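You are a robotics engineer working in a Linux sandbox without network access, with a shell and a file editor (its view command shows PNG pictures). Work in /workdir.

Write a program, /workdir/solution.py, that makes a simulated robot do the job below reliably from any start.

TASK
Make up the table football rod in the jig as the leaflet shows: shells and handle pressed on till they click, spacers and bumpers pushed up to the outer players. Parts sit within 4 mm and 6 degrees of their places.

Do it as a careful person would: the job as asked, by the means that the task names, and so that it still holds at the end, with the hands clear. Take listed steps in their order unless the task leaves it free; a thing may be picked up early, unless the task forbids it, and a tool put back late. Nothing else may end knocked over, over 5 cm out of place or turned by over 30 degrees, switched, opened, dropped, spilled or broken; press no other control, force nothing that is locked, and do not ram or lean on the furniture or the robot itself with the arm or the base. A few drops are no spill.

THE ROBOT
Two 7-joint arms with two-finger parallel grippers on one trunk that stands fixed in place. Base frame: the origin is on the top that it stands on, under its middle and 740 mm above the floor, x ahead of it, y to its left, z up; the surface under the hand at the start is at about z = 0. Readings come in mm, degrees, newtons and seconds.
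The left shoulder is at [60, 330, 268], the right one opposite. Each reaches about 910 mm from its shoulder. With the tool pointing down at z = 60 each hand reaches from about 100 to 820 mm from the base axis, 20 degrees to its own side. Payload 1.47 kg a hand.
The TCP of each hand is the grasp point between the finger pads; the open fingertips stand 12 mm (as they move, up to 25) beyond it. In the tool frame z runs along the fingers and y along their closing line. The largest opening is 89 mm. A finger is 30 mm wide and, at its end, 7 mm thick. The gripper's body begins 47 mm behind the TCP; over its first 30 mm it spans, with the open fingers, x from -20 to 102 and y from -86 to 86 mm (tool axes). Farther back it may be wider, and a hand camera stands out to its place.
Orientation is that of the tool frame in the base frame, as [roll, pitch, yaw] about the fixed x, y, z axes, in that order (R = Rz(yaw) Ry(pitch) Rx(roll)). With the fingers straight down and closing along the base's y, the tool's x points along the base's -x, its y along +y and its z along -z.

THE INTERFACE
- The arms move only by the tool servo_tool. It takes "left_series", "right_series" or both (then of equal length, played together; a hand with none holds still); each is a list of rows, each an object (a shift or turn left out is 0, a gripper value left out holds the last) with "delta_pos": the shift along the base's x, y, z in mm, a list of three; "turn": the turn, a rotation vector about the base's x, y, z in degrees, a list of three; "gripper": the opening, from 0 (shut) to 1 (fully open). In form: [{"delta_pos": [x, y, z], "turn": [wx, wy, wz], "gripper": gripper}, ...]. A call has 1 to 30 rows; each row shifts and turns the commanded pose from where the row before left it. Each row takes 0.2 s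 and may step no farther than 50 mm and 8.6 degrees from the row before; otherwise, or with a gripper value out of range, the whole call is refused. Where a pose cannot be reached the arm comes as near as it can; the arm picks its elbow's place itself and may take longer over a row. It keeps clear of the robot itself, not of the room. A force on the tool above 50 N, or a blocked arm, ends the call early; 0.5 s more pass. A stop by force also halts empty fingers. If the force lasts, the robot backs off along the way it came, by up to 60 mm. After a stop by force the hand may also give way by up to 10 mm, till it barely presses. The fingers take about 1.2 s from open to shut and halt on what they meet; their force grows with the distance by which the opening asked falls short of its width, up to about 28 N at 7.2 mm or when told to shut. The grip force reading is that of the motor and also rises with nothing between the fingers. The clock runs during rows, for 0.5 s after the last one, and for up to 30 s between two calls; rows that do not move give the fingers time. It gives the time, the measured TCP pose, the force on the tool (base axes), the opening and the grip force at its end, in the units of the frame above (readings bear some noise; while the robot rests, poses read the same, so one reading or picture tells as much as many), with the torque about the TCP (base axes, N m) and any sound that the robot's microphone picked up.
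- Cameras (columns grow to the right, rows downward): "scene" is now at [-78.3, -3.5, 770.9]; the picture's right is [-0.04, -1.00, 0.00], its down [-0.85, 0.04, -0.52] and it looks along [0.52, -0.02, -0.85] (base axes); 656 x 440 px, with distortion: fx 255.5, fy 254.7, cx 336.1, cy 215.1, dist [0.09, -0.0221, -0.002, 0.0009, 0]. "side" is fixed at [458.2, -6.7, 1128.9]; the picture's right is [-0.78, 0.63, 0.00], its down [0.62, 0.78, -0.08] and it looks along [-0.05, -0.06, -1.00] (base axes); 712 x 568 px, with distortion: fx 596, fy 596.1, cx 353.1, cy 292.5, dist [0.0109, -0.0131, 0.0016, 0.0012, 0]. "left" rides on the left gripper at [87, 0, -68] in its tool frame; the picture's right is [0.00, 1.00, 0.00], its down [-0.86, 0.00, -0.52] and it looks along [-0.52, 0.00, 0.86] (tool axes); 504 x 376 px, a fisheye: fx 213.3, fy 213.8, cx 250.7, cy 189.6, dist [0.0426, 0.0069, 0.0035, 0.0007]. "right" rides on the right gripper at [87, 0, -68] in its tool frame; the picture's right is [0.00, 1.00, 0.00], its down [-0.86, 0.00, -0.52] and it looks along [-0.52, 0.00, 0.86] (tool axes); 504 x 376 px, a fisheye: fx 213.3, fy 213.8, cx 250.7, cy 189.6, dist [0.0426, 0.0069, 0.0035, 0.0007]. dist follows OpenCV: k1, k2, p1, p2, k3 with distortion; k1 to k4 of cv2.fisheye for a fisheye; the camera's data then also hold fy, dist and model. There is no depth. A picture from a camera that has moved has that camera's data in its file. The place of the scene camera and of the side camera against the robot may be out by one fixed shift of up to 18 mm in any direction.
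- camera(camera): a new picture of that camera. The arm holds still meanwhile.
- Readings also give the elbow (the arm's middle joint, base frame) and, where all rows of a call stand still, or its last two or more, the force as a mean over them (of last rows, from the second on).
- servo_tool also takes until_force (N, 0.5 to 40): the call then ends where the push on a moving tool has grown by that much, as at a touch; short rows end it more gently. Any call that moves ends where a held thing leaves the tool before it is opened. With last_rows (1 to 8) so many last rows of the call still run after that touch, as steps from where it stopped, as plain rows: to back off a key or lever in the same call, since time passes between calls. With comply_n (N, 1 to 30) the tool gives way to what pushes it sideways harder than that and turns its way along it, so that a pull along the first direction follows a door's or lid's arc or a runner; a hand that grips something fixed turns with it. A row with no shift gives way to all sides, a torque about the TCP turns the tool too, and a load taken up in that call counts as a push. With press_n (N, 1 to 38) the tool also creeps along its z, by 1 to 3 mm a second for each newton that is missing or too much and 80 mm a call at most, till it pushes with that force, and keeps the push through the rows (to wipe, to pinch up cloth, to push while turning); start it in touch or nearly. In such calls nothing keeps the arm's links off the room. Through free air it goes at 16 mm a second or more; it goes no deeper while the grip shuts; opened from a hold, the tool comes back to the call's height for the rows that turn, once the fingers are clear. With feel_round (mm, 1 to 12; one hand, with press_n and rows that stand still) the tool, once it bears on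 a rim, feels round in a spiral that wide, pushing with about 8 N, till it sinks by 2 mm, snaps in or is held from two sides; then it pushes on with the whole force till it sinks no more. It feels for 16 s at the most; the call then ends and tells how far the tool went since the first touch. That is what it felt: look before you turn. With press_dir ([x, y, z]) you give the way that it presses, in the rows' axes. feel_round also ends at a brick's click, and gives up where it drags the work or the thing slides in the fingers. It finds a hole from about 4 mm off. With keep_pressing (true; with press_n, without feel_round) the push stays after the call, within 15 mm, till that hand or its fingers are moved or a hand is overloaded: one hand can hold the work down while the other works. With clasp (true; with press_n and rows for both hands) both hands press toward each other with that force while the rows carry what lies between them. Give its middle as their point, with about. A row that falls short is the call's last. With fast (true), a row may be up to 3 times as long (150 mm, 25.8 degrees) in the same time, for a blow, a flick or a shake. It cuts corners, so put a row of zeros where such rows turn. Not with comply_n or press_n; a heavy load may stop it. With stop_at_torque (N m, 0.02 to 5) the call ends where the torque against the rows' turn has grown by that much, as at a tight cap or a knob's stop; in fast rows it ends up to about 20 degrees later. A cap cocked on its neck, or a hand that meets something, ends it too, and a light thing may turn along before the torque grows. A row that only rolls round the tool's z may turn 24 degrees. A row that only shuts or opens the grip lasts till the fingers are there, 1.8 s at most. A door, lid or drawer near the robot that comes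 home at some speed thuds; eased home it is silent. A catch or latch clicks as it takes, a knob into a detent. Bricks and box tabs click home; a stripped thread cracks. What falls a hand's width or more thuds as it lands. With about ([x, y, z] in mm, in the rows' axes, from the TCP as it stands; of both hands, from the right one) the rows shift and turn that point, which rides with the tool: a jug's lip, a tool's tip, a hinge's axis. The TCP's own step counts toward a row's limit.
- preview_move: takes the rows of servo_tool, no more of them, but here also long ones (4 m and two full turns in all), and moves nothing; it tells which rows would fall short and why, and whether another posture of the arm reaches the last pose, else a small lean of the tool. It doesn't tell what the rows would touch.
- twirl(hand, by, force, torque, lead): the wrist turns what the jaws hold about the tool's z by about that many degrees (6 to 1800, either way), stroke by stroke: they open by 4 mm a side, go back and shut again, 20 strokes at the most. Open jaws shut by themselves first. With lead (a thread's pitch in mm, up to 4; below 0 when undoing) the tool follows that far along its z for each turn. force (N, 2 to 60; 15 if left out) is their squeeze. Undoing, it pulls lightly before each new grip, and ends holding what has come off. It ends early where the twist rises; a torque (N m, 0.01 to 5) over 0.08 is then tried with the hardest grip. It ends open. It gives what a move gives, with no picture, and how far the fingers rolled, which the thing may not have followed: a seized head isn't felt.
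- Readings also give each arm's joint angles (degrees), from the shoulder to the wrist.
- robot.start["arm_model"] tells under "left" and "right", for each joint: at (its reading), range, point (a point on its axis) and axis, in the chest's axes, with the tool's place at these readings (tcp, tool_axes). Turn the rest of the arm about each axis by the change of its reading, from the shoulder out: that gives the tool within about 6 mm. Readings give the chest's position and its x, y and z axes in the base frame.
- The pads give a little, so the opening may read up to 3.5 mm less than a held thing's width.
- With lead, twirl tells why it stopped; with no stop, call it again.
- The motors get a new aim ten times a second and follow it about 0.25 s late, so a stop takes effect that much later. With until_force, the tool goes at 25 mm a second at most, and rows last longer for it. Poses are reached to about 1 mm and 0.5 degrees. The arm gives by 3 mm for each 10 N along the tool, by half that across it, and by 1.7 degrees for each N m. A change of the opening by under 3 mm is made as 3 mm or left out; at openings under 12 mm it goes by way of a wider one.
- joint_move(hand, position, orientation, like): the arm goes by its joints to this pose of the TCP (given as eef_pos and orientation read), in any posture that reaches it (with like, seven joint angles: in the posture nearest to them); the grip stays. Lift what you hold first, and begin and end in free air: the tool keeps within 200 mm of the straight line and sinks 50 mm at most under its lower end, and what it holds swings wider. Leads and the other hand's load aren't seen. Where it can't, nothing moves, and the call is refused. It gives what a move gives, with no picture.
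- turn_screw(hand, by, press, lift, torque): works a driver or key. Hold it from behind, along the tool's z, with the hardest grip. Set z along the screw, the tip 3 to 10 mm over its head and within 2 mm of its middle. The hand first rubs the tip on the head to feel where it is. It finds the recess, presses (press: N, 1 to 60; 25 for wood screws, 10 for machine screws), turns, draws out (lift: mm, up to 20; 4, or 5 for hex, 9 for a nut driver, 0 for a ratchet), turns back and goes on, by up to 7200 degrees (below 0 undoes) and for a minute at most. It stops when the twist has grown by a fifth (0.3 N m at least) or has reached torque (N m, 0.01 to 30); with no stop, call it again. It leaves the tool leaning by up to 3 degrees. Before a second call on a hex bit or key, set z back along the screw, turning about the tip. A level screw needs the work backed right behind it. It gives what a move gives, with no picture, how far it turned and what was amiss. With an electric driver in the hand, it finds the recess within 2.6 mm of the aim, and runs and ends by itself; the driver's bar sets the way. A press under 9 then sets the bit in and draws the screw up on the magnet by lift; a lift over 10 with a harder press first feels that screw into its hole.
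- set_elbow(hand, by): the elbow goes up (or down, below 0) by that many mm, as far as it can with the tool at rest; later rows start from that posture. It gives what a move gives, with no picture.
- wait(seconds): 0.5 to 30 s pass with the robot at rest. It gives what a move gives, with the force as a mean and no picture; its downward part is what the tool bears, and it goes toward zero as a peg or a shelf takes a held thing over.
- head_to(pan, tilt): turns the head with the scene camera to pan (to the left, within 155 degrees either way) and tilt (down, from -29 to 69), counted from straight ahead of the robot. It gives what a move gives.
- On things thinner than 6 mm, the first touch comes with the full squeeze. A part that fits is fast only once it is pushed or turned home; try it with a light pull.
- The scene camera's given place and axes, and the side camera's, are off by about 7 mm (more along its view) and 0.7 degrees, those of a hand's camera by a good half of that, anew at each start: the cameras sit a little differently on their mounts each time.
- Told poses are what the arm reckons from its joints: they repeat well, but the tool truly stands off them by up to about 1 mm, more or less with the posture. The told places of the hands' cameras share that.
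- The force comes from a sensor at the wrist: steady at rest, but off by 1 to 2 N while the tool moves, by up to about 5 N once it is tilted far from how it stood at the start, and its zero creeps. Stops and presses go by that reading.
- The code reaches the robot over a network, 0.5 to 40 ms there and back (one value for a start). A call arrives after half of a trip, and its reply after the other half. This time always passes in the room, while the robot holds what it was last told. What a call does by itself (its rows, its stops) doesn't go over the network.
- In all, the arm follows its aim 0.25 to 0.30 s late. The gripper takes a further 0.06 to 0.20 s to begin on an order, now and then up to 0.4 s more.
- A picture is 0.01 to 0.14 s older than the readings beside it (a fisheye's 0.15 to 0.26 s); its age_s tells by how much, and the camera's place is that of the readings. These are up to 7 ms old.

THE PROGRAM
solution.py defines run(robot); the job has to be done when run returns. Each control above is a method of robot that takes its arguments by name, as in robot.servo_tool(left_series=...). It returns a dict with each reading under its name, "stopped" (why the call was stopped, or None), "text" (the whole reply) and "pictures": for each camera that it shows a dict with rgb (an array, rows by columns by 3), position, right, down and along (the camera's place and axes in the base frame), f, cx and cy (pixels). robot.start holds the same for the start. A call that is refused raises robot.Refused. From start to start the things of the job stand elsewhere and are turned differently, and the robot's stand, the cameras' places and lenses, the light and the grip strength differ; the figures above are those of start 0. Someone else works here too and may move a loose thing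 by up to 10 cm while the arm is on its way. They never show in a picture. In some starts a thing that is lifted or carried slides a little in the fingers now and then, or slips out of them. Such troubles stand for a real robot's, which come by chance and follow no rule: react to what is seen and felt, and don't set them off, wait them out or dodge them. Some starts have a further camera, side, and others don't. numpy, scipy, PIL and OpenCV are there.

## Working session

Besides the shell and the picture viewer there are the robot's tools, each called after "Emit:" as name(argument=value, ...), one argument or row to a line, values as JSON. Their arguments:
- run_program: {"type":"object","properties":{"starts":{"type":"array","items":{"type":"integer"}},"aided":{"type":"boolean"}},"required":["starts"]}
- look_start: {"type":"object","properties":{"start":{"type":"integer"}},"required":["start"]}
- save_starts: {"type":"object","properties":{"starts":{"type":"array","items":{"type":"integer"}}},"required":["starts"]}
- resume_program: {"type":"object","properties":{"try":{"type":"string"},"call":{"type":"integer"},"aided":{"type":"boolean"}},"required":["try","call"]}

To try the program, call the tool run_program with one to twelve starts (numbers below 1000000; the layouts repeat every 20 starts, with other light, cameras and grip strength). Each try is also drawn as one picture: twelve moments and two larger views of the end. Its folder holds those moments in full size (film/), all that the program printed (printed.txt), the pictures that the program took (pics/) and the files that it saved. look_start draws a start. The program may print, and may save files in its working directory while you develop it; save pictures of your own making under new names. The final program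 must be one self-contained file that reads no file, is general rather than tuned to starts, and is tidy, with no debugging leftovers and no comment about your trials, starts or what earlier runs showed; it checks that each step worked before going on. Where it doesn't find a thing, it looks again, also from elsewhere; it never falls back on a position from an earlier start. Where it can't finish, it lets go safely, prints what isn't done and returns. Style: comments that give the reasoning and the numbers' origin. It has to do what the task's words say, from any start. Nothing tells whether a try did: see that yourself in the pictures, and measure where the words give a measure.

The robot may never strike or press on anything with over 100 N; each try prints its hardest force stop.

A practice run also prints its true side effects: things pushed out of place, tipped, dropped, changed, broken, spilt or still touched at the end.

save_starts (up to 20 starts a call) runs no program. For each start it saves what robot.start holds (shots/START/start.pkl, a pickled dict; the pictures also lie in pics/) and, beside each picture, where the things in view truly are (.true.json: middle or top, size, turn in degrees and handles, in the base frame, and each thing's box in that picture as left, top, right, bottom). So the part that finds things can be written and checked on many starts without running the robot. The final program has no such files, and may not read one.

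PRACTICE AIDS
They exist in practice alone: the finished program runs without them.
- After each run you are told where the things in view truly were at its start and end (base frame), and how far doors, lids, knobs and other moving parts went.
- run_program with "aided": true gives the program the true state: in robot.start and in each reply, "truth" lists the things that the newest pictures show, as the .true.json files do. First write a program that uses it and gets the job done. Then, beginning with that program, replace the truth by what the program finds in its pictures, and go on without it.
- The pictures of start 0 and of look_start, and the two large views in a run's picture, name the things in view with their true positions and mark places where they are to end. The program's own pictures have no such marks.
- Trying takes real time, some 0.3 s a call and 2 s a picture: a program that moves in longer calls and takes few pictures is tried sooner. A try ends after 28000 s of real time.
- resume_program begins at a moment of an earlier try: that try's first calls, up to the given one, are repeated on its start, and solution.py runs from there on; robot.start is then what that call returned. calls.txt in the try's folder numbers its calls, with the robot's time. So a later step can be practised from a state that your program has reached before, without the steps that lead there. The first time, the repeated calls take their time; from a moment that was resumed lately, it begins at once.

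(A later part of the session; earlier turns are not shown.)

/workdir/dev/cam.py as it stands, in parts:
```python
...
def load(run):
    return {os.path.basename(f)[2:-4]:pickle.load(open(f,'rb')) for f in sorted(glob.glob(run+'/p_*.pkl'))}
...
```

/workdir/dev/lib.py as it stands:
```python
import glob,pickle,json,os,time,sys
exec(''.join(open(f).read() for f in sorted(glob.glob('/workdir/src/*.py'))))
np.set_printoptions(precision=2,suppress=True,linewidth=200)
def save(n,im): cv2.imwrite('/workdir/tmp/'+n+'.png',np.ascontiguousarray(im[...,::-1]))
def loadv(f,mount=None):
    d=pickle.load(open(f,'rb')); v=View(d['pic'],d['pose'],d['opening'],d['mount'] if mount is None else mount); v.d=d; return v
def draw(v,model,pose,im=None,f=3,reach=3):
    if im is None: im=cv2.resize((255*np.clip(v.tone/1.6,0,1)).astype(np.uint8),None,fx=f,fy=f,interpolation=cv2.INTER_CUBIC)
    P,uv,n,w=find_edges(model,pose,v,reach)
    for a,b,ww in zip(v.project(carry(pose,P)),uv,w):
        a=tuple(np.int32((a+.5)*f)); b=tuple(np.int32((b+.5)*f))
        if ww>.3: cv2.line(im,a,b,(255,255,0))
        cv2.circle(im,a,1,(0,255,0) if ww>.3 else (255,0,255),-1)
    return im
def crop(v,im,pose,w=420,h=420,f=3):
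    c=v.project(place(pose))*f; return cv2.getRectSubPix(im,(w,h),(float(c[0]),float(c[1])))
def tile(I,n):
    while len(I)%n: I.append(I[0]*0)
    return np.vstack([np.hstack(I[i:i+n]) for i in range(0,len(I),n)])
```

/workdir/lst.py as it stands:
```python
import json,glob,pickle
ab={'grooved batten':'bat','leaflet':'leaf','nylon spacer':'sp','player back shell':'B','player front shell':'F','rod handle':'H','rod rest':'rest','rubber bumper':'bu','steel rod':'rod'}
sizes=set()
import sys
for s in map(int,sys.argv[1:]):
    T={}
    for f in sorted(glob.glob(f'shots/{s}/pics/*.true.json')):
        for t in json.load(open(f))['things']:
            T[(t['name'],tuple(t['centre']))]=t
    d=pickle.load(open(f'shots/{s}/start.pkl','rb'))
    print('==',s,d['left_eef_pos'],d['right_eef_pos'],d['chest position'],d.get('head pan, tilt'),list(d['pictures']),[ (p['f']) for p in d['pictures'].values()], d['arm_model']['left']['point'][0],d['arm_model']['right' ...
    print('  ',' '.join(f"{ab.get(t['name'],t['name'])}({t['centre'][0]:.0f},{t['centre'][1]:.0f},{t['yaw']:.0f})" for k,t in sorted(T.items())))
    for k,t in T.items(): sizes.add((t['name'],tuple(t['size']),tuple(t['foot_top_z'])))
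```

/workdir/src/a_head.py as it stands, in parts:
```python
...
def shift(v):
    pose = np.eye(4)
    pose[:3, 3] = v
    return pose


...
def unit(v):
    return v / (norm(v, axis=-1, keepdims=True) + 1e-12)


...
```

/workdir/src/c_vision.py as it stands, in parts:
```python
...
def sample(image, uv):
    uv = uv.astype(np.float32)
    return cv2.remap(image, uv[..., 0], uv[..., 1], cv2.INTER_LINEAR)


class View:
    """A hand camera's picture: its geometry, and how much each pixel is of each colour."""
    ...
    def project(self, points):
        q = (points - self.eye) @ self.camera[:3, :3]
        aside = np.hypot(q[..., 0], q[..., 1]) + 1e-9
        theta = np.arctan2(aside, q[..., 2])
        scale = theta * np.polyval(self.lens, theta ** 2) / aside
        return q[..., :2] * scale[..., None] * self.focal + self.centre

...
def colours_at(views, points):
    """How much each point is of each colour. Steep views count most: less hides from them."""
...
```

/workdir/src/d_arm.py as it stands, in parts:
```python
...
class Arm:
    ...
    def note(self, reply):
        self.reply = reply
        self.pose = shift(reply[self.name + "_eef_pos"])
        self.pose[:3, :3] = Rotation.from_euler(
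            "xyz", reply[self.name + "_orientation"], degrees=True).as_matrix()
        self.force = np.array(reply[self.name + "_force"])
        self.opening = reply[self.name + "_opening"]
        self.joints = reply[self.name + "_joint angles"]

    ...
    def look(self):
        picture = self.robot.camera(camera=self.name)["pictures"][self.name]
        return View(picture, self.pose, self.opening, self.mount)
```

Emit:
run_program(
  starts=[10,11,12,13,14,15,16,17,18,19],
  aided=true,
)

```text
start 10: the program ran to its end; ended at 115 s after 52 calls; force stops 0; side effects: none; picture: runs/011_start10/film.png
truly, at the start (base frame, mm): player back shell middle [202.0, 264.0, 10.0], turned 174.0 degrees; player back shell middle [304.0, 252.0, 10.0], turned -147.0 degrees; player back shell middle [498.0, 135.0, 10.0], turned 75.0 degrees; steel rod middle [333.0, -160.0, 30.0], turned 1.0 degrees; nylon spacer middle [399.0, 18.0, 22.0], turned 92.0 degrees; rubber bumper middle [401.0, -37.0, 25.0], turned 92.0 degrees; nylon spacer middle [408.0, -257.0, 22.0], turned 92.0 degrees; rubber bumper middle [410.0, -312.0, 25.0], turned 92.0 degrees; player front shell middle [275.0, -378.0, 7.0], turned 121.0 degrees; player front shell middle [287.0, -508.0, 7.0], turned -83.0 degrees; player front shell middle [255.0, -653.0, 7.0], turned -121.0 degrees; rod handle middle [405.0, -149.0, 27.0], turned -88.0 degrees; leaflet middle [552.0, -156.0, 133.0], turned -92.0 degrees; grooved batten middle [405.0, -147.0, 6.0], turned -88.0 degrees; rod rest middle [334.0, -157.0, 16.0], turned -89.0 degrees
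truly, at the end (base frame, mm): player back shell middle [202.0, 264.0, 10.0], turned 174.0 degrees; player back shell middle [304.0, 252.0, 10.0], turned -147.0 degrees; player back shell middle [498.0, 135.0, 10.0], turned 75.0 degrees; steel rod middle [333.0, -160.0, 30.0], turned 1.0 degrees; nylon spacer middle [399.0, 18.0, 22.0], turned 92.0 degrees; rubber bumper middle [401.0, -37.0, 25.0], turned 92.0 degrees; nylon spacer middle [408.0, -257.0, 22.0], turned 92.0 degrees; rubber bumper middle [410.0, -312.0, 25.0], turned 92.0 degrees; player front shell middle [275.0, -378.0, 7.0], turned 121.0 degrees; player front shell middle [287.0, -508.0, 7.0], turned -83.0 degrees; player front shell middle [255.0, -653.0, 7.0], turned -121.0 degrees; rod handle middle [405.0, -149.0, 27.0], turned -88.0 degrees; rod rest middle [334.0, -157.0, 16.0], turned -89.0 degrees
jig [189. -95.   0.] 0.9403588114237343
left [ 0.27  5.54 -2.36 -0.43  0.39  0.13] [189.83 -89.7    0.21] 0.18
right [-1.6   0.32  3.16 -0.18  0.46  0.3 ] [ 1.8987e+02 -8.9680e+01 -1.0000e-01] -0.07

start 11: the program ran to its end; ended at 109 s after 51 calls; force stops 0; side effects: none; picture: runs/011_start11/film.png
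truly, at the start (base frame, mm): player back shell middle [403.0, 352.0, 10.0], turned 0.0 degrees; player back shell middle [219.0, 186.0, 10.0], turned -36.0 degrees; player back shell middle [477.0, 184.0, 10.0], turned -97.0 degrees; steel rod middle [352.0, -82.0, 30.0], turned -1.0 degrees; nylon spacer middle [448.0, 52.0, 22.0], turned 86.0 degrees; rubber bumper middle [444.0, -3.0, 25.0], turned 86.0 degrees; nylon spacer middle [429.0, -222.0, 22.0], turned 86.0 degrees; rubber bumper middle [425.0, -277.0, 25.0], turned 86.0 degrees; player front shell middle [181.0, -397.0, 7.0], turned 133.0 degrees; player front shell middle [454.0, -506.0, 7.0], turned -89.0 degrees; player front shell middle [437.0, -591.0, 7.0], turned -88.0 degrees; rod handle middle [437.0, -114.0, 27.0], turned -94.0 degrees; rod rest middle [353.0, -79.0, 16.0], turned -91.0 degrees; leaflet middle [634.0, -234.0, 133.0], turned -96.0 degrees; grooved batten middle [437.0, -112.0, 6.0], turned -94.0 degrees
truly, at the end (base frame, mm): player back shell middle [403.0, 352.0, 10.0], turned 0.0 degrees; player back shell middle [219.0, 186.0, 10.0], turned -36.0 degrees; player back shell middle [477.0, 184.0, 10.0], turned -97.0 degrees; steel rod middle [352.0, -82.0, 30.0], turned -1.0 degrees; nylon spacer middle [448.0, 52.0, 22.0], turned 86.0 degrees; rubber bumper middle [444.0, -3.0, 25.0], turned 86.0 degrees; nylon spacer middle [429.0, -222.0, 22.0], turned 86.0 degrees; rubber bumper middle [425.0, -277.0, 25.0], turned 86.0 degrees; player front shell middle [181.0, -397.0, 7.0], turned 133.0 degrees; player front shell middle [454.0, -506.0, 7.0], turned -89.0 degrees; player front shell middle [437.0, -591.0, 7.0], turned -88.0 degrees; rod handle middle [437.0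, -114.0, 27.0], turned -94.0 degrees
jig [236.1 -89.1   0. ] 0.9724405718070488
left [ 0.13  3.08 -4.41  0.28  0.28 -0.5 ] [240.12 -90.26   0.53] 0.54
right [ 0.12  0.71  1.14 -0.45  0.77  0.11] [239.82 -90.02   1.22] -0.03

start 12: the program ran to its end; ended at 111 s after 54 calls; force stops 0; side effects: none; picture: runs/011_start12/film.png
truly, at the start (base frame, mm): player back shell middle [462.0, 406.0, 10.0], turned 145.0 degrees; player back shell middle [185.0, 361.0, 10.0], turned -129.0 degrees; player back shell middle [461.0, 258.0, 10.0], turned 62.0 degrees; steel rod middle [363.0, -15.0, 30.0], turned 2.0 degrees; nylon spacer middle [466.0, 160.0, 22.0], turned 89.0 degrees; rubber bumper middle [465.0, 105.0, 25.0], turned 89.0 degrees; nylon spacer middle [459.0, -115.0, 22.0], turned 89.0 degrees; rubber bumper middle [458.0, -170.0, 25.0], turned 89.0 degrees; player front shell middle [445.0, -309.0, 7.0], turned 79.0 degrees; player front shell middle [249.0, -426.0, 7.0], turned 100.0 degrees; player front shell middle [310.0, -285.0, 7.0], turned -60.0 degrees; rod handle middle [462.0, -7.0, 27.0], turned -91.0 degrees; grooved batten middle [462.0, -5.0, 6.0], turned -91.0 degrees; leaflet middle [611.0, -29.0, 133.0], turned -93.0 degrees; rod rest middle [364.0, -12.0, 16.0], turned -88.0 degrees
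truly, at the end (base frame, mm): player back shell middle [462.0, 406.0, 10.0], turned 145.0 degrees; player back shell middle [185.0, 361.0, 10.0], turned -129.0 degrees; player back shell middle [461.0, 258.0, 10.0], turned 62.0 degrees; steel rod middle [363.0, -15.0, 30.0], turned 2.0 degrees; nylon spacer middle [466.0, 160.0, 22.0], turned 89.0 degrees; rubber bumper middle [465.0, 105.0, 25.0], turned 89.0 degrees; nylon spacer middle [459.0, -115.0, 22.0], turned 89.0 degrees; rubber bumper middle [458.0, -170.0, 25.0], turned 89.0 degrees; player front shell middle [445.0, -309.0, 7.0], turned 79.0 degrees; player front shell middle [249.0, -426.0, 7.0], turned 100.0 degrees; player front shell middle [310.0, -285.0, 7.0], turned -60.0 degrees; rod handle middle [462.0, -7.0, 27.0], turned -91.0 degrees
jig [238.2   9.    0. ] 0.9925539500459477
left [ 1.14 -0.9  -3.85 -0.29 -0.17 -0.26] [2.4042e+02 9.8500e+00 1.8000e-01] 0.21
right [ 2.17  1.65 -4.16  0.02 -0.01  0.15] [240.24  10.39   0.44] 0.02

start 13: the program ran to its end; ended at 111 s after 54 calls; force stops 0; side effects: none; picture: runs/011_start13/film.png
truly, at the start (base frame, mm): player back shell middle [338.0, 488.0, 10.0], turned -103.0 degrees; player back shell middle [236.0, 391.0, 10.0], turned -73.0 degrees; player back shell middle [351.0, 233.0, 10.0], turned 79.0 degrees; steel rod middle [350.0, -77.0, 30.0], turned -2.0 degrees; nylon spacer middle [439.0, 147.0, 22.0], turned 87.0 degrees; rubber bumper middle [436.0, 92.0, 25.0], turned 87.0 degrees; nylon spacer middle [425.0, -128.0, 22.0], turned 87.0 degrees; rubber bumper middle [423.0, -182.0, 25.0], turned 87.0 degrees; player front shell middle [452.0, -276.0, 7.0], turned 100.0 degrees; player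 front shell middle [252.0, -453.0, 7.0], turned 94.0 degrees; player front shell middle [416.0, -444.0, 7.0], turned -171.0 degrees; rod handle middle [431.0, -20.0, 27.0], turned -93.0 degrees; rod rest middle [350.0, -74.0, 16.0], turned -92.0 degrees; grooved batten middle [431.0, -18.0, 6.0], turned -93.0 degrees; leaflet middle [628.0, 10.0, 133.0], turned -98.0 degrees
truly, at the end (base frame, mm): player back shell middle [338.0, 488.0, 10.0], turned -103.0 degrees; player back shell middle [236.0, 391.0, 10.0], turned -73.0 degrees; player back shell middle [351.0, 233.0, 10.0], turned 79.0 degrees; steel rod middle [350.0, -77.0, 30.0], turned -2.0 degrees; nylon spacer middle [439.0, 147.0, 22.0], turned 87.0 degrees; rubber bumper middle [436.0, 92.0, 25.0], turned 87.0 degrees; nylon spacer middle [425.0, -128.0, 22.0], turned 87.0 degrees; rubber bumper middle [423.0, -182.0, 25.0], turned 87.0 degrees; player front shell middle [452.0, -276.0, 7.0], turned 100.0 degrees; player front shell middle [252.0, -453.0, 7.0], turned 94.0 degrees; player front shell middle [416.0, -444.0, 7.0], turned -171.0 degrees; rod handle middle [431.0, -20.0, 27.0], turned -93.0 degrees
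jig [237.2  12.8   0. ] 0.9837635595213484
left [ 2.27 -2.95 -6.8  -0.12 -0.46  0.14] [239.62  10.16  -0.52] -0.3
right [-1.68  1.18  1.22  0.14  0.18  0.17] [ 2.3978e+02  9.7600e+00 -9.0000e-02] -0.01

start 14: the program ran to its end; ended at 111 s after 54 calls; force stops 0; side effects: none; picture: runs/011_start14/film.png
truly, at the start (base frame, mm): player back shell middle [183.0, 418.0, 10.0], turned 67.0 degrees; player back shell middle [443.0, 444.0, 10.0], turned 79.0 degrees; player back shell middle [515.0, 296.0, 10.0], turned -86.0 degrees; steel rod middle [371.0, -13.0, 30.0], turned 5.0 degrees; nylon spacer middle [460.0, 122.0, 22.0], turned 90.0 degrees; rubber bumper middle [460.0, 67.0, 25.0], turned 90.0 degrees; nylon spacer middle [462.0, -153.0, 22.0], turned 90.0 degrees; rubber bumper middle [462.0, -208.0, 25.0], turned 90.0 degrees; player front shell middle [330.0, -345.0, 7.0], turned 97.0 degrees; player front shell middle [383.0, -418.0, 7.0], turned -92.0 degrees; player front shell middle [502.0, -454.0, 7.0], turned -2.0 degrees; rod handle middle [461.0, -45.0, 27.0], turned -90.0 degrees; rod rest middle [372.0, -11.0, 16.0], turned -85.0 degrees; grooved batten middle [461.0, -43.0, 6.0], turned -90.0 degrees; leaflet middle [618.0, -29.0, 133.0], turned -94.0 degrees
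truly, at the end (base frame, mm): player back shell middle [183.0, 418.0, 10.0], turned 67.0 degrees; player back shell middle [443.0, 444.0, 10.0], turned 79.0 degrees; player back shell middle [515.0, 296.0, 10.0], turned -86.0 degrees; steel rod middle [371.0, -13.0, 30.0], turned 5.0 degrees; nylon spacer middle [460.0, 122.0, 22.0], turned 90.0 degrees; rubber bumper middle [460.0, 67.0, 25.0], turned 90.0 degrees; nylon spacer middle [462.0, -153.0, 22.0], turned 90.0 degrees; rubber bumper middle [462.0, -208.0, 25.0], turned 90.0 degrees; player front shell middle [330.0, -345.0, 7.0], turned 97.0 degrees; player front shell middle [383.0, -418.0, 7.0], turned -92.0 degrees; player front shell middle [502.0, -454.0, 7.0], turned -2.0 degrees; rod handle middle [461.0, -45.0, 27.0], turned -90.0 degrees
jig [240.9  10.6   0. ] 0.9900226124182895
left [ 0.68 -0.7  -5.74  0.02  0.09  0.15] [2.4043e+02 9.7000e+00 1.0000e-01] -0.18
right [-3.33 -1.38  4.37 -0.09  0.08 -0.3 ] [239.82   9.84   0.28] 0.41

start 15: the program ran to its end; ended at 115 s after 54 calls; force stops 0; side effects: none; picture: runs/011_start15/film.png
truly, at the start (base frame, mm): player back shell middle [361.0, 347.0, 10.0], turned 42.0 degrees; player back shell middle [351.0, 143.0, 10.0], turned 55.0 degrees; player back shell middle [259.0, 414.0, 10.0], turned 15.0 degrees; steel rod middle [245.0, -68.0, 30.0], turned 0.0 degrees; nylon spacer middle [324.0, -9.0, 22.0], turned 90.0 degrees; rubber bumper middle [323.0, -64.0, 25.0], turned 90.0 degrees; nylon spacer middle [321.0, -284.0, 22.0], turned 90.0 degrees; rubber bumper middle [321.0, -339.0, 25.0], turned 90.0 degrees; player front shell middle [196.0, -340.0, 7.0], turned -31.0 degrees; player front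 shell middle [476.0, -490.0, 7.0], turned 28.0 degrees; player front shell middle [152.0, -479.0, 7.0], turned 35.0 degrees; rod handle middle [322.0, -176.0, 27.0], turned -90.0 degrees; leaflet middle [535.0, -97.0, 133.0], turned -88.0 degrees; grooved batten middle [322.0, -174.0, 6.0], turned -90.0 degrees; rod rest middle [246.0, -65.0, 16.0], turned -90.0 degrees
truly, at the end (base frame, mm): player back shell middle [361.0, 347.0, 10.0], turned 42.0 degrees; player back shell middle [351.0, 143.0, 10.0], turned 55.0 degrees; player back shell middle [259.0, 414.0, 10.0], turned 15.0 degrees; steel rod middle [245.0, -68.0, 30.0], turned 0.0 degrees; nylon spacer middle [324.0, -9.0, 22.0], turned 90.0 degrees; rubber bumper middle [323.0, -64.0, 25.0], turned 90.0 degrees; nylon spacer middle [321.0, -284.0, 22.0], turned 90.0 degrees; rubber bumper middle [321.0, -339.0, 25.0], turned 90.0 degrees; player front shell middle [196.0, -340.0, 7.0], turned -31.0 degrees; player front shell middle [476.0, -490.0, 7.0], turned 28.0 degrees; player front shell middle [152.0, -479.0, 7.0], turned 35.0 degrees; rod handle middle [322.0, -176.0, 27.0], turned -90.0 degrees; grooved batten middle [322.0, -174.0, 6.0], turned -90.0 degrees
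jig [133.8 -41.6   0. ] 0.9449553517141829
left [-2.98  0.01  0.85  0.13 -0.08 -0.09] [ 1.3901e+02 -4.0120e+01 -7.0000e-02] 0.04
right [-1.63 -0.78  3.29  0.08  0.22  0.56] [140.06 -39.66   0.89] 0.12

start 16: the program ran to its end; ended at 117 s after 55 calls; force stops 0; side effects: none; picture: runs/011_start16/film.png
truly, at the start (base frame, mm): player back shell middle [394.0, 198.0, 10.0], turned 26.0 degrees; player back shell middle [208.0, 387.0, 10.0], turned 157.0 degrees; player back shell middle [235.0, 242.0, 10.0], turned -96.0 degrees; steel rod middle [273.0, -109.0, 30.0], turned 3.0 degrees; nylon spacer middle [342.0, 42.0, 22.0], turned 94.0 degrees; rubber bumper middle [346.0, -13.0, 25.0], turned 94.0 degrees; nylon spacer middle [361.0, -233.0, 22.0], turned 94.0 degrees; rubber bumper middle [364.0, -288.0, 25.0], turned 94.0 degrees; player front shell middle [274.0, -396.0, 7.0], turned 55.0 degrees; player front shell middle [435.0, -424.0, 7.0], turned 55.0 degrees; player front shell middle [390.0, -592.0, 7.0], turned -151.0 degrees; rod handle middle [353.0, -125.0, 27.0], turned -86.0 degrees; leaflet middle [529.0, -124.0, 133.0], turned -92.0 degrees; grooved batten middle [353.0, -123.0, 6.0], turned -86.0 degrees; rod rest middle [273.0, -107.0, 16.0], turned -87.0 degrees
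truly, at the end (base frame, mm): player back shell middle [394.0, 198.0, 10.0], turned 26.0 degrees; player back shell middle [208.0, 387.0, 10.0], turned 157.0 degrees; player back shell middle [235.0, 242.0, 10.0], turned -96.0 degrees; steel rod middle [273.0, -109.0, 30.0], turned 3.0 degrees; nylon spacer middle [342.0, 42.0, 22.0], turned 94.0 degrees; rubber bumper middle [346.0, -13.0, 25.0], turned 94.0 degrees; nylon spacer middle [361.0, -233.0, 22.0], turned 94.0 degrees; rubber bumper middle [364.0, -288.0, 25.0], turned 94.0 degrees; player front shell middle [274.0, -396.0, 7.0], turned 55.0 degrees; player front shell middle [435.0, -424.0, 7.0], turned 55.0 degrees; player front shell middle [390.0, -592.0, 7.0], turned -151.0 degrees; rod handle middle [353.0, -125.0, 27.0], turned -86.0 degrees
jig [129.4 -40.7   0. ] 0.9303129124290986
left [-2.09 -2.4   3.58 -0.42  0.2   0.08] [140.01 -39.99  -0.23] 0.07
right [ 2.56 -1.23  2.27 -0.42  0.08  0.08] [140.1  -39.62   0.36] -0.23

start 17: the program crashed; ended at 19 s after 8 calls; force stops 0; side effects: none; picture: runs/011_start17/film.png
truly, at the start (base frame, mm): player back shell middle [152.0, 583.0, 10.0], turned 112.0 degrees; player back shell middle [263.0, 477.0, 10.0], turned -164.0 degrees; player back shell middle [407.0, 533.0, 10.0], turned 84.0 degrees; steel rod middle [374.0, 133.0, 30.0], turned -2.0 degrees; nylon spacer middle [456.0, 349.0, 22.0], turned 90.0 degrees; rubber bumper middle [457.0, 294.0, 25.0], turned 90.0 degrees; nylon spacer middle [458.0, 74.0, 22.0], turned 90.0 degrees; rubber bumper middle [458.0, 19.0, 25.0], turned 90.0 degrees; player front shell middle [344.0, -393.0, 7.0], turned 65.0 degrees; player front shell middle [397.0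, -185.0, 7.0], turned 12.0 degrees; player front shell middle [224.0, -236.0, 7.0], turned -140.0 degrees; rod handle middle [457.0, 182.0, 27.0], turned -90.0 degrees; leaflet middle [630.0, 161.0, 133.0], turned -84.0 degrees; rod rest middle [374.0, 136.0, 16.0], turned -92.0 degrees; grooved batten middle [457.0, 184.0, 6.0], turned -90.0 degrees
truly, at the end (base frame, mm): player back shell middle [152.0, 583.0, 10.0], turned 112.0 degrees; player back shell middle [263.0, 477.0, 10.0], turned -164.0 degrees; player back shell middle [407.0, 533.0, 10.0], turned 84.0 degrees; steel rod middle [374.0, 133.0, 30.0], turned -2.0 degrees; nylon spacer middle [456.0, 349.0, 22.0], turned 90.0 degrees; rubber bumper middle [457.0, 294.0, 25.0], turned 90.0 degrees; nylon spacer middle [458.0, 74.0, 22.0], turned 90.0 degrees; rubber bumper middle [458.0, 19.0, 25.0], turned 90.0 degrees; player front shell middle [344.0, -393.0, 7.0], turned 65.0 degrees; player front shell middle [397.0, -185.0, 7.0], turned 12.0 degrees; player front shell middle [224.0, -236.0, 7.0], turned -140.0 degrees; rod handle middle [457.0, 182.0, 27.0], turned -90.0 degrees; grooved batten middle [457.0, 184.0, 6.0], turned -90.0 degrees
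Traceback (most recent call last):
  File "solution.py", line 919, in run
    a.move(*B.route(a,tool_pose([330,500*a.side,280],-90*a.side,15))); a.raise_elbow()
    ~~~~~~^^^^^^^^^^^^^^^^^^^^^^^^^^^^^^^^^^^^^^^^^^^^^^^^^^^^^^^^^^^
  File "solution.py", line 685, in move
    self.play(self.rows_through(poses, step) + [{}])
    ~~~~~~~~~^^^^^^^^^^^^^^^^^^^^^^^^^^^^^^^^^^^^^^^
  File "solution.py", line 671, in play
    raise Trouble(stopped)
<run_path>.Trouble: stopped in row 12 (right hand): the arm was blocked (forearm on something outside); the commanded pose is now the measured one

start 18: the program ran to its end; ended at 114 s after 53 calls; force stops 0; side effects: none; picture: runs/011_start18/film.png
truly, at the start (base frame, mm): player back shell middle [530.0, 160.0, 10.0], turned -4.0 degrees; player back shell middle [336.0, 159.0, 10.0], turned 121.0 degrees; player back shell middle [346.0, 295.0, 10.0], turned -88.0 degrees; steel rod middle [361.0, -209.0, 30.0], turned 1.0 degrees; nylon spacer middle [422.0, -26.0, 22.0], turned 93.0 degrees; rubber bumper middle [426.0, -81.0, 25.0], turned 93.0 degrees; nylon spacer middle [439.0, -301.0, 22.0], turned 93.0 degrees; rubber bumper middle [442.0, -356.0, 25.0], turned 93.0 degrees; player front shell middle [336.0, -530.0, 7.0], turned -154.0 degrees; player front shell middle [465.0, -662.0, 7.0], turned -48.0 degrees; player front shell middle [474.0, -493.0, 7.0], turned 140.0 degrees; rod handle middle [433.0, -193.0, 27.0], turned -87.0 degrees; leaflet middle [614.0, -141.0, 133.0], turned -98.0 degrees; grooved batten middle [432.0, -191.0, 6.0], turned -87.0 degrees; rod rest middle [362.0, -207.0, 16.0], turned -89.0 degrees
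truly, at the end (base frame, mm): player back shell middle [530.0, 160.0, 10.0], turned -4.0 degrees; player back shell middle [336.0, 159.0, 10.0], turned 121.0 degrees; player back shell middle [346.0, 295.0, 10.0], turned -88.0 degrees; steel rod middle [361.0, -209.0, 30.0], turned 1.0 degrees; nylon spacer middle [422.0, -26.0, 22.0], turned 93.0 degrees; rubber bumper middle [426.0, -81.0, 25.0], turned 93.0 degrees; nylon spacer middle [439.0, -301.0, 22.0], turned 93.0 degrees; rubber bumper middle [442.0, -356.0, 25.0], turned 93.0 degrees; player front shell middle [336.0, -530.0, 7.0], turned -154.0 degrees; player front shell middle [465.0, -662.0, 7.0], turned -48.0 degrees; player front shell middle [474.0, -493.0, 7.0], turned 140.0 degrees; rod handle middle [433.0, -193.0, 27.0], turned -87.0 degrees; rod rest middle [362.0, -207.0, 16.0], turned -89.0 degrees; grooved batten middle [432.0, -191.0, 6.0], turned -87.0 degrees
jig [ 238.8 -136.8    0. ] 0.9860839328280202
left [-1.9  -0.92  3.02 -0.13  0.13  0.27] [ 239.68 -140.     -0.28] -0.36
right [-3.25  2.63 -6.12 -0.2   0.61 -0.06] [ 2.3990e+02 -1.4007e+02 -2.0000e-01] 0.42

start 19: the program ran to its end; ended at 111 s after 54 calls; force stops 0; side effects: none; picture: runs/011_start19/film.png
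truly, at the start (base frame, mm): player back shell middle [459.0, 440.0, 10.0], turned -72.0 degrees; player back shell middle [501.0, 304.0, 10.0], turned 5.0 degrees; player back shell middle [396.0, 316.0, 10.0], turned 126.0 degrees; steel rod middle [374.0, -43.0, 30.0], turned -2.0 degrees; nylon spacer middle [490.0, 149.0, 22.0], turned 82.0 degrees; rubber bumper middle [482.0, 95.0, 25.0], turned 82.0 degrees; nylon spacer middle [451.0, -123.0, 22.0], turned 82.0 degrees; rubber bumper middle [443.0, -177.0, 25.0], turned 82.0 degrees; player front shell middle [343.0, -255.0, 7.0], turned -43.0 degrees; player front shell middle [541.0, -320.0, 7.0], turned 175.0 degrees; player front shell middle [396.0, -404.0, 7.0], turned -38.0 degrees; rod handle middle [466.0, -16.0, 27.0], turned -98.0 degrees; rod rest middle [375.0, -40.0, 16.0], turned -92.0 degrees; grooved batten middle [467.0, -14.0, 6.0], turned -98.0 degrees; leaflet middle [635.0, -21.0, 133.0], turned -92.0 degrees
truly, at the end (base frame, mm): player back shell middle [459.0, 440.0, 10.0], turned -72.0 degrees; player back shell middle [501.0, 304.0, 10.0], turned 5.0 degrees; player back shell middle [396.0, 316.0, 10.0], turned 126.0 degrees; steel rod middle [374.0, -43.0, 30.0], turned -2.0 degrees; nylon spacer middle [490.0, 149.0, 22.0], turned 82.0 degrees; rubber bumper middle [482.0, 95.0, 25.0], turned 82.0 degrees; nylon spacer middle [451.0, -123.0, 22.0], turned 82.0 degrees; rubber bumper middle [443.0, -177.0, 25.0], turned 82.0 degrees; player front shell middle [343.0, -255.0, 7.0], turned -43.0 degrees; player front shell middle [541.0, -320.0, 7.0], turned 175.0 degrees; player front shell middle [396.0, -404.0, 7.0], turned -38.0 degrees; rod handle middle [466.0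, -16.0, 27.0], turned -98.0 degrees
jig [238.5  12.9   0. ] 0.9951493547194533
left [-1.17 -0.54 -6.22  0.07 -0.06 -0.38] [240.27   9.3    0.57] -0.26
right [ 2.33 -1.   -5.64 -0.64  0.39 -0.26] [240.46  10.59   0.  ] 0.24
```

```bash
cd /workdir; cut -c1-260 runs/011_start17/calls.txt; ls runs/011_start17 runs/011_start17/film shots/17/pics; python3 lst.py $(seq 0 23) 35 37 55 112 | grep '^==' | cut -d']' -f1,2
```

```text
1 1.0 s wait
2 2.0 s wait
3 3.4 s servo_tool
4 9.9 s servo_tool
5 11.8 s servo_tool
6 13.3 s joint_move
7 15.8 s servo_tool
8 18.7 s servo_tool
runs/011_start17:
calls.txt
film
film.png
pics
printed.txt
solution.py

runs/011_start17/film:
00_0s.png
01_0s.png
02_10s.png
03_10s.png
04_10s.png
05_10s.png
06_16s.png
07_16s.png
08_16s.png
09_16s.png
10_19s.png
11_19s.png

shots/17/pics:
000_left.json
000_left.png
000_left.true.json
000_right.json
000_right.png
000_right.true.json
000_scene.json
000_scene.png
000_scene.true.json
000_side.json
000_side.png
000_side.true.json
== 0 [452.1, 100.0, 267.6] [381.9, -261.1, 316.3
== 1 [495.5, 10.3, 258.5] [248.4, -683.5, 292.2
== 2 [372.5, 121.0, 336.3] [471.1, -285.2, 251.2
== 3 [438.4, 148.6, 257.9] [423.2, -186.4, 247.0
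== 4 [385.9, 66.7, 350.8] [350.9, -301.6, 332.9
== 5 [463.0, -2.9, 333.9] [426.7, -437.3, 341.2
== 6 [384.1, 75.8, 299.5] [485.0, -337.3, 253.1
== 7 [462.1, 24.6, 288.7] [400.0, -500.4, 292.4
== 8 [462.1, 20.7, 247.2] [447.4, -355.1, 274.5
== 9 [462.6, 1.2, 271.4] [396.7, -447.1, 356.2
== 10 [460.9, -42.2, 225.9] [398.3, -407.9, 321.9
== 11 [389.9, 33.7, 276.1] [400.2, -315.3, 271.9
== 12 [433.0, 164.1, 257.1] [362.4, -150.0, 320.4
== 13 [369.1, 130.6, 353.9] [360.0, -154.0, 351.8
== 14 [382.8, 84.3, 287.4] [350.2, -175.3, 346.5
== 15 [462.5, -8.7, 282.9] [462.6, -437.5, 288.7
== 16 [459.6, 53.6, 255.2] [455.7, -450.3, 271.7
== 17 [403.7, 493.2, 297.5] [462.7, 13.6, 296.5
== 18 [389.7, -41.3, 320.4] [347.6, -538.3, 340.8
== 19 [433.9, 160.9, 279.5] [372.0, -121.3, 319.7
== 20 [382.9, 83.3, 294.1] [382.3, -260.8, 317.2
== 21 [461.4, 37.9, 226.2] [248.5, -684.0, 307.9
== 22 [377.2, 105.2, 330.5] [399.1, -233.7, 322.2
== 23 [379.3, 98.0, 305.7] [333.6, -205.3, 346.6
== 35 [462.7, 17.2, 349.8] [467.1, -357.1, 287.0
== 37 [374.5, 520.0, 300.7] [461.3, 27.6, 304.3
== 55 [461.8, 30.7, 316.2] [439.9, -430.7, 307.0
== 112 [441.8, 136.9, 266.7] [358.2, -158.6, 336.7
```

View /workdir/runs/011_start17/film.png

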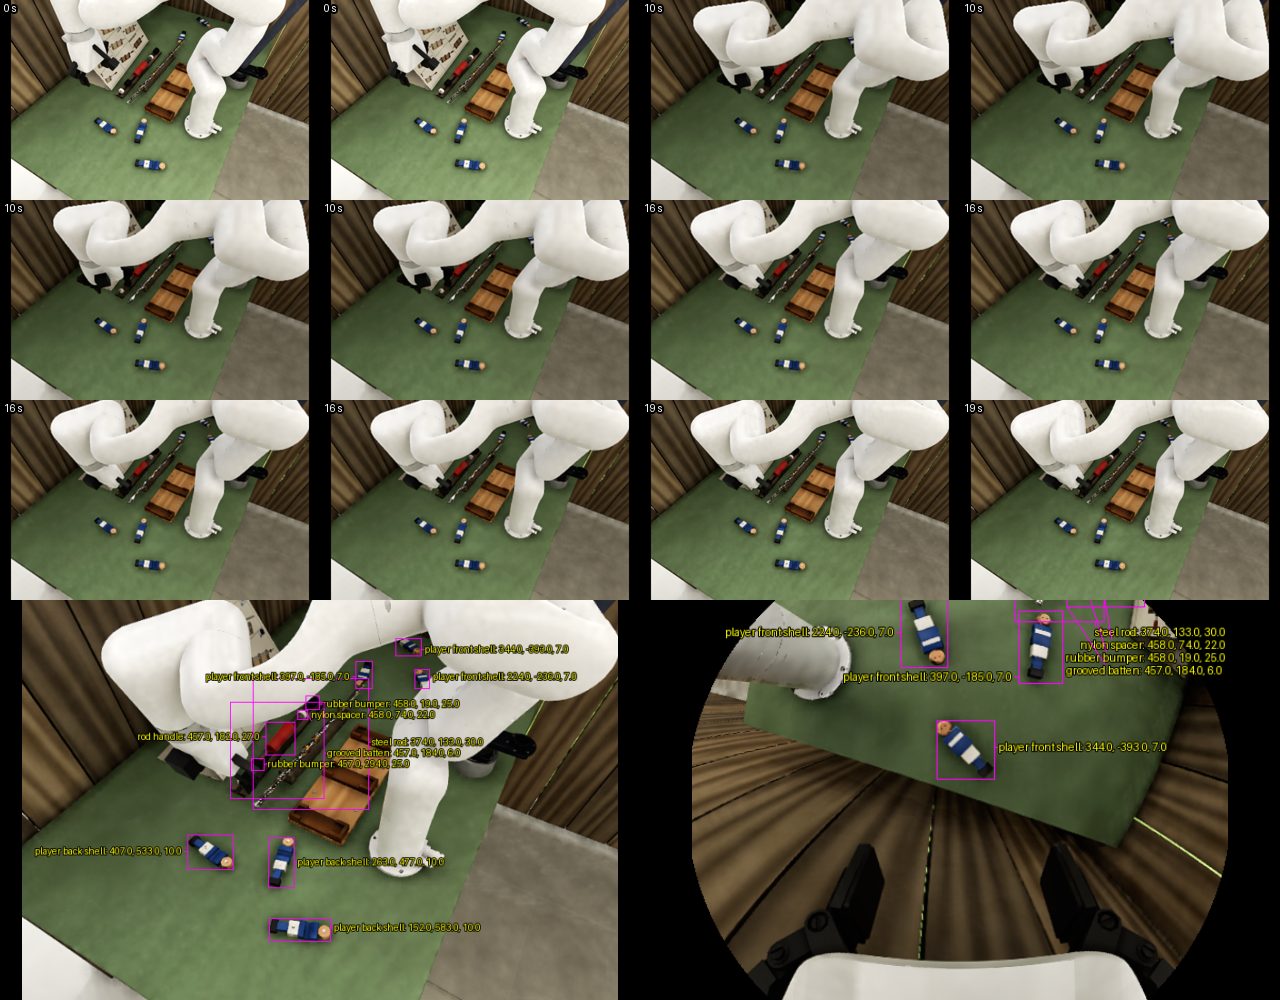

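```bash
cd /workdir/dev; cat > t3.py <<'E'
from lib import *
I=[]
for s in range(20):
    fs=sorted(glob.glob(f'../runs/01[01]_start{s}/v_*.pkl'))[:6]
    if s==17:
        d=pickle.load(open('../shots/17/start.pkl','rb')); V=[]
        for h in('left','right'):
            P=shift(d[h+'_eef_pos']); P[:3,:3]=Rotation.from_euler('xyz',d[h+'_orientation'],degrees=True).as_matrix()
            V.append(View(d['pictures'][h],P,89,np.zeros(6)))
    else: V=[loadv(f) for f in fs]
    xs,ys=np.arange(-150,900,6.),np.arange(-1150,1150,6.)
    G=np.stack(np.meshgrid(xs,ys,[0],indexing='ij'),-1)[:,:,0]
    tot=np.zeros(G.shape,np.float32); W=np.zeros(G.shape[:2])+1e-12
    for v in V:
        uv=v.project(G); w=sample(v.clear,uv)*unit(v.eye-G)[...,2]**12
        tot+=w[...,None]*sample(v.tone,uv); W+=w
    im=np.uint8(np.clip(tot/W[...,None]/1.6,0,1)*255)
    g=colours_at(V,G)[...,0]>0.5
    g=cv2.morphologyEx(np.uint8(g),cv2.MORPH_OPEN,np.ones((5,5)))
    print(s,'x',xs[g.sum(1)>10][[0,-1]],'y',ys[g.sum(0)>10][[0,-1]])
    im=np.ascontiguousarray(im[::-1,::-1]); cv2.putText(im,str(s),(3,14),0,.5,(255,255,0)); I.append(im)
save('t3',tile(I,4))
E
python3 t3.py
```

```text
0 x [-90. 768.] y [-760.  512.]
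1 x [-132.  720.] y [-766.  512.]
2 x [-126.  726.] y [-712.  554.]
3 x [-84. 768.] y [-664.  608.]
4 x [-96. 774.] y [-766.  512.]
5 x [-132.  708.] y [-760.  512.]
6 x [-84. 780.] y [-670.  608.]
7 x [-90. 774.] y [-766.  500.]
8 x [-144.  720.] y [-772.  506.]
9 x [-90. 786.] y [-820.  446.]
10 x [-144.  714.] y [-766.  500.]
11 x [-96. 756.] y [-766.  506.]
12 x [-78. 756.] y [-664.  602.]
13 x [-84. 762.] y [-670.  608.]
14 x [-84. 780.] y [-676.  608.]
15 x [-150.  672.] y [-724.  560.]
16 x [-150.  672.] y [-718.  554.]
17 x [162. 762.] y [-460.  806.]
18 x [-84. 768.] y [-802.  458.]
19 x [-78. 762.] y [-664.  608.]
```

View /workdir/tmp/t3.png

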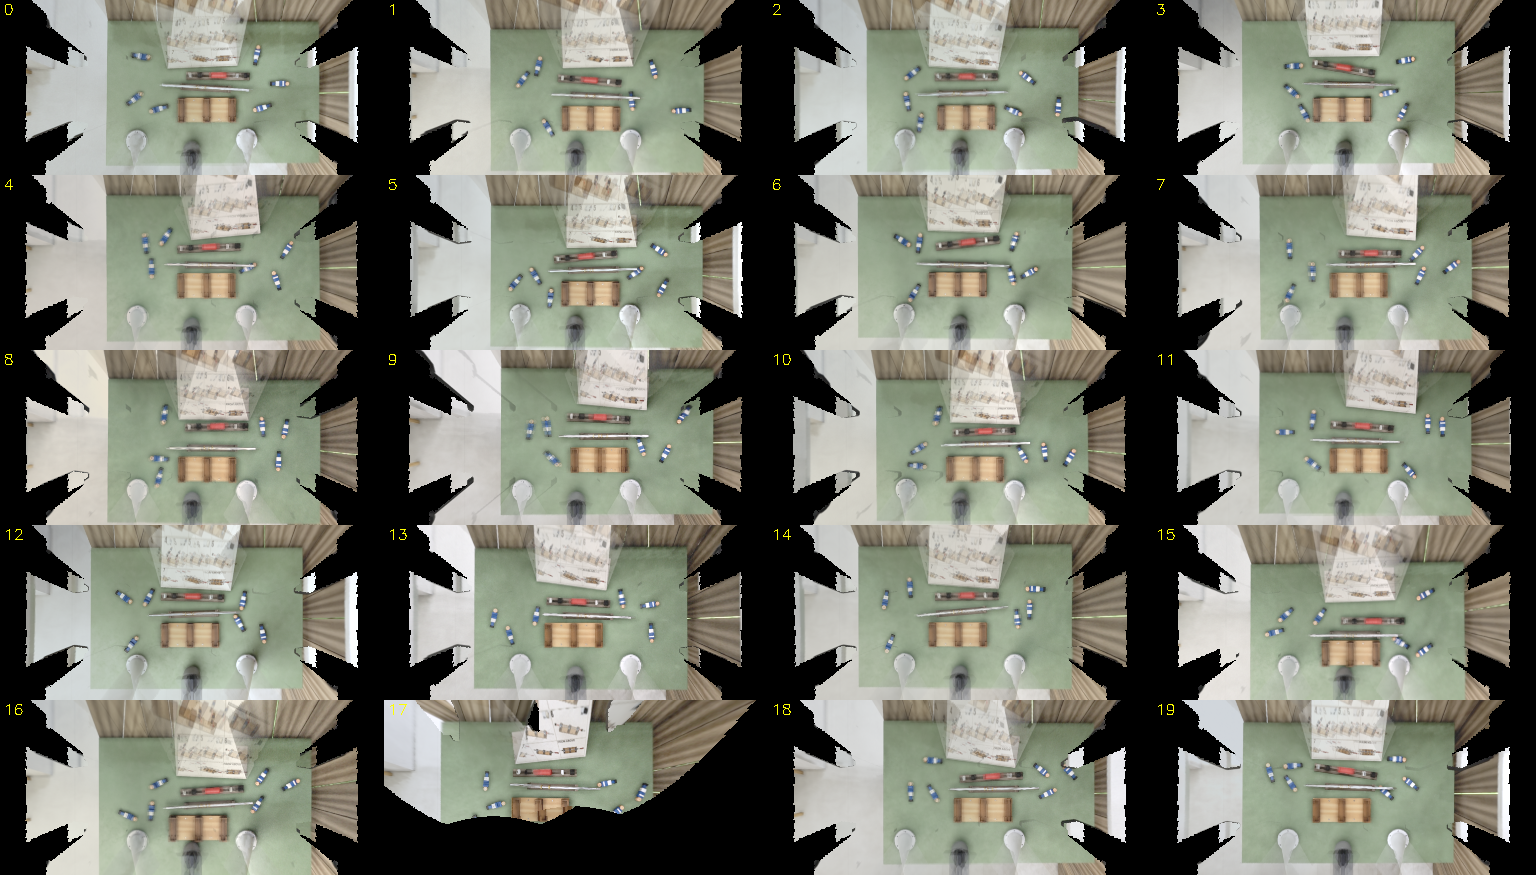

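```bash
cd /workdir/dev; cat > t4.py <<'E'
from lib import *
# plane sweep: at which distance do two views of a wall agree?
for s,jig,mL,mR in ((12,(240,10),[1.14,-0.9,-3.85,-0.29,-0.17,-0.26],[2.17,1.65,-4.16,0.02,-0.01,0.15]),(15,(140,-40),[-2.98,0.01,0.85,0.13,-0.08,-0.09],[-1.63,-0.78,3.29,0.08,0.22,0.56])):
    fs=sorted(glob.glob(f'../runs/011_start{s}/v_*.pkl'))[:6]
    V=[loadv(f,np.array(mL if i<3 else mR)) for i,f in enumerate(fs)]
    def sc(G,a,b):
        o=[]
        for v in (a,b):
            uv=v.project(G); g=sample(v.tone,uv).mean(-1); o.append((g-cv2.GaussianBlur(g,(0,0),6),sample(v.clear,uv)))
        m=cv2.erode(np.uint8((o[0][1]>.9)&(o[1][1]>.9)),np.ones((15,15)))>0
        return np.corrcoef(o[0][0][m],o[1][0][m])[0,1] if m.sum()>200 else 0
    r=[(sc(np.stack(np.meshgrid(np.arange(0,700,3.),[jig[1]-d],np.arange(0,200,3.),indexing='ij'),-1)[:,0],V[3],V[4]),d) for d in range(680,1000,5)]
    print('right',sorted(r)[-3:])
    r=[(sc(np.stack(np.meshgrid([jig[0]+d],np.arange(-750,-380,3.),np.arange(-30,200,3.),indexing='ij'),-1)[0],V[3],V[4]),d) for d in range(525,900,5)]
    print('far',sorted(r)[-3:])
E
python3 t4.py
```

```text
right [(0, 985), (0, 990), (0, 995)]
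far [(np.float64(0.791408200241396), 545), (np.float64(0.8671874766469769), 535), (np.float64(0.8895530131606357), 540)]
right [(np.float64(0.37937859849263955), 685), (np.float64(0.42871150304378663), 690), (np.float64(0.6097345559017089), 680)]
far [(np.float64(0.19468059684030273), 650), (np.float64(0.21053264886828738), 530), (np.float64(0.23710018478833736), 535)]
```

```bash
cd /workdir/dev; sed -i 's/np.arange(0,200,3.),indexing=.ij.),-1)\[:,0\],V\[3\],V\[4\]),d) for d in range(680,1000,5)/np.arange(10,130,3.),indexing="ij"),-1)[:,0],V[3],V[4]),d) for d in range(650,760,3)/; s/((12,(240,10).*0.15\]),(15/((16,(140,-40),[-2.09,-2.4,3.58,-0.42,0.2,0.08],[2.56,-1.23,2.27,-0.42,0.08,0.08]),(18,(240,-140),[-1.9,-0.92,3.02,-0.13,0.13,0.27],[-3.25,2.63,-6.12,-0.2,0.61,-0.06]),(10,(190,-90),[0.27,5.54,-2.36,-0.43,0.39,0.13],[-1.6,0.32,3.16,-0.18,0.46,0.3]),(15/' t4.py; python3 t4.py; cd ..; python3 - <<'E'
import pickle,numpy as np
d=pickle.load(open('shots/0/start.pkl','rb'))
m=d['arm_model']['right']
for k in m: print(k,np.round(m[k],1).tolist())
E
```

```text
right [(np.float64(0.15731822575157825), 668), (np.float64(0.25969735172036806), 662), (np.float64(0.33265228539227876), 665)]
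far [(np.float64(0.321106863472306), 835), (np.float64(0.3287994311117464), 825), (np.float64(0.3304719698099956), 830)]
right [(0, 752), (0, 755), (0, 758)]
far [(np.float64(0.15457588553483673), 760), (np.float64(0.15624495951724346), 770), (np.float64(0.15744896525323895), 755)]
right [(0, 752), (0, 755), (0, 758)]
far [(np.float64(0.35648078556332874), 885), (np.float64(0.39478716856251544), 890), (np.float64(0.4384387393533646), 895)]
right [(np.float64(0.48164191951536317), 668), (np.float64(0.5619569619920484), 662), (np.float64(0.5708801266845538), 665)]
far [(np.float64(0.19468059684030273), 650), (np.float64(0.21053264886828738), 530), (np.float64(0.23710018478833736), 535)]
at [72.9, -44.6, -41.9, 128.1, -28.0, 88.3, -138.9]
range [[-175.0, 175.0], [-116.0, 118.0], [-175.0, 175.0], [-3.0, 181.0], [-175.0, 175.0], [-95.0, 178.0], [-175.0, 175.0]]
point [[60.0, -330.0, 0.0], [60.0, -330.0, 0.0], [-0.6, -526.5, 208.7], [41.1, -510.2, 236.2], [324.2, -311.0, 295.1], [324.2, -311.0, 295.1], [381.6, -261.0, 198.2]]
axis [[0.0, 0.0, 1.0], [-1.0, 0.3, 0.0], [-0.2, -0.7, 0.7], [-0.6, 0.7, 0.5], [0.8, 0.7, -0.0], [-0.7, 0.8, -0.0], [0.0, -0.0, -1.0]]Traceback (most recent call last):
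  File "<stdin>", line 4, in <module>
    return _wrapfunc(a, 'round', decimals=decimals, out=out)
    return _wrapit(obj, method, *args, **kwds)
    result = getattr(arr, method)(*args, **kwds)
numpy._core._exceptions._UFuncOutputCastingError: Cannot cast ufunc 'multiply' output from dtype('float64') to dtype('bool') with casting rule 'same_kind'
```

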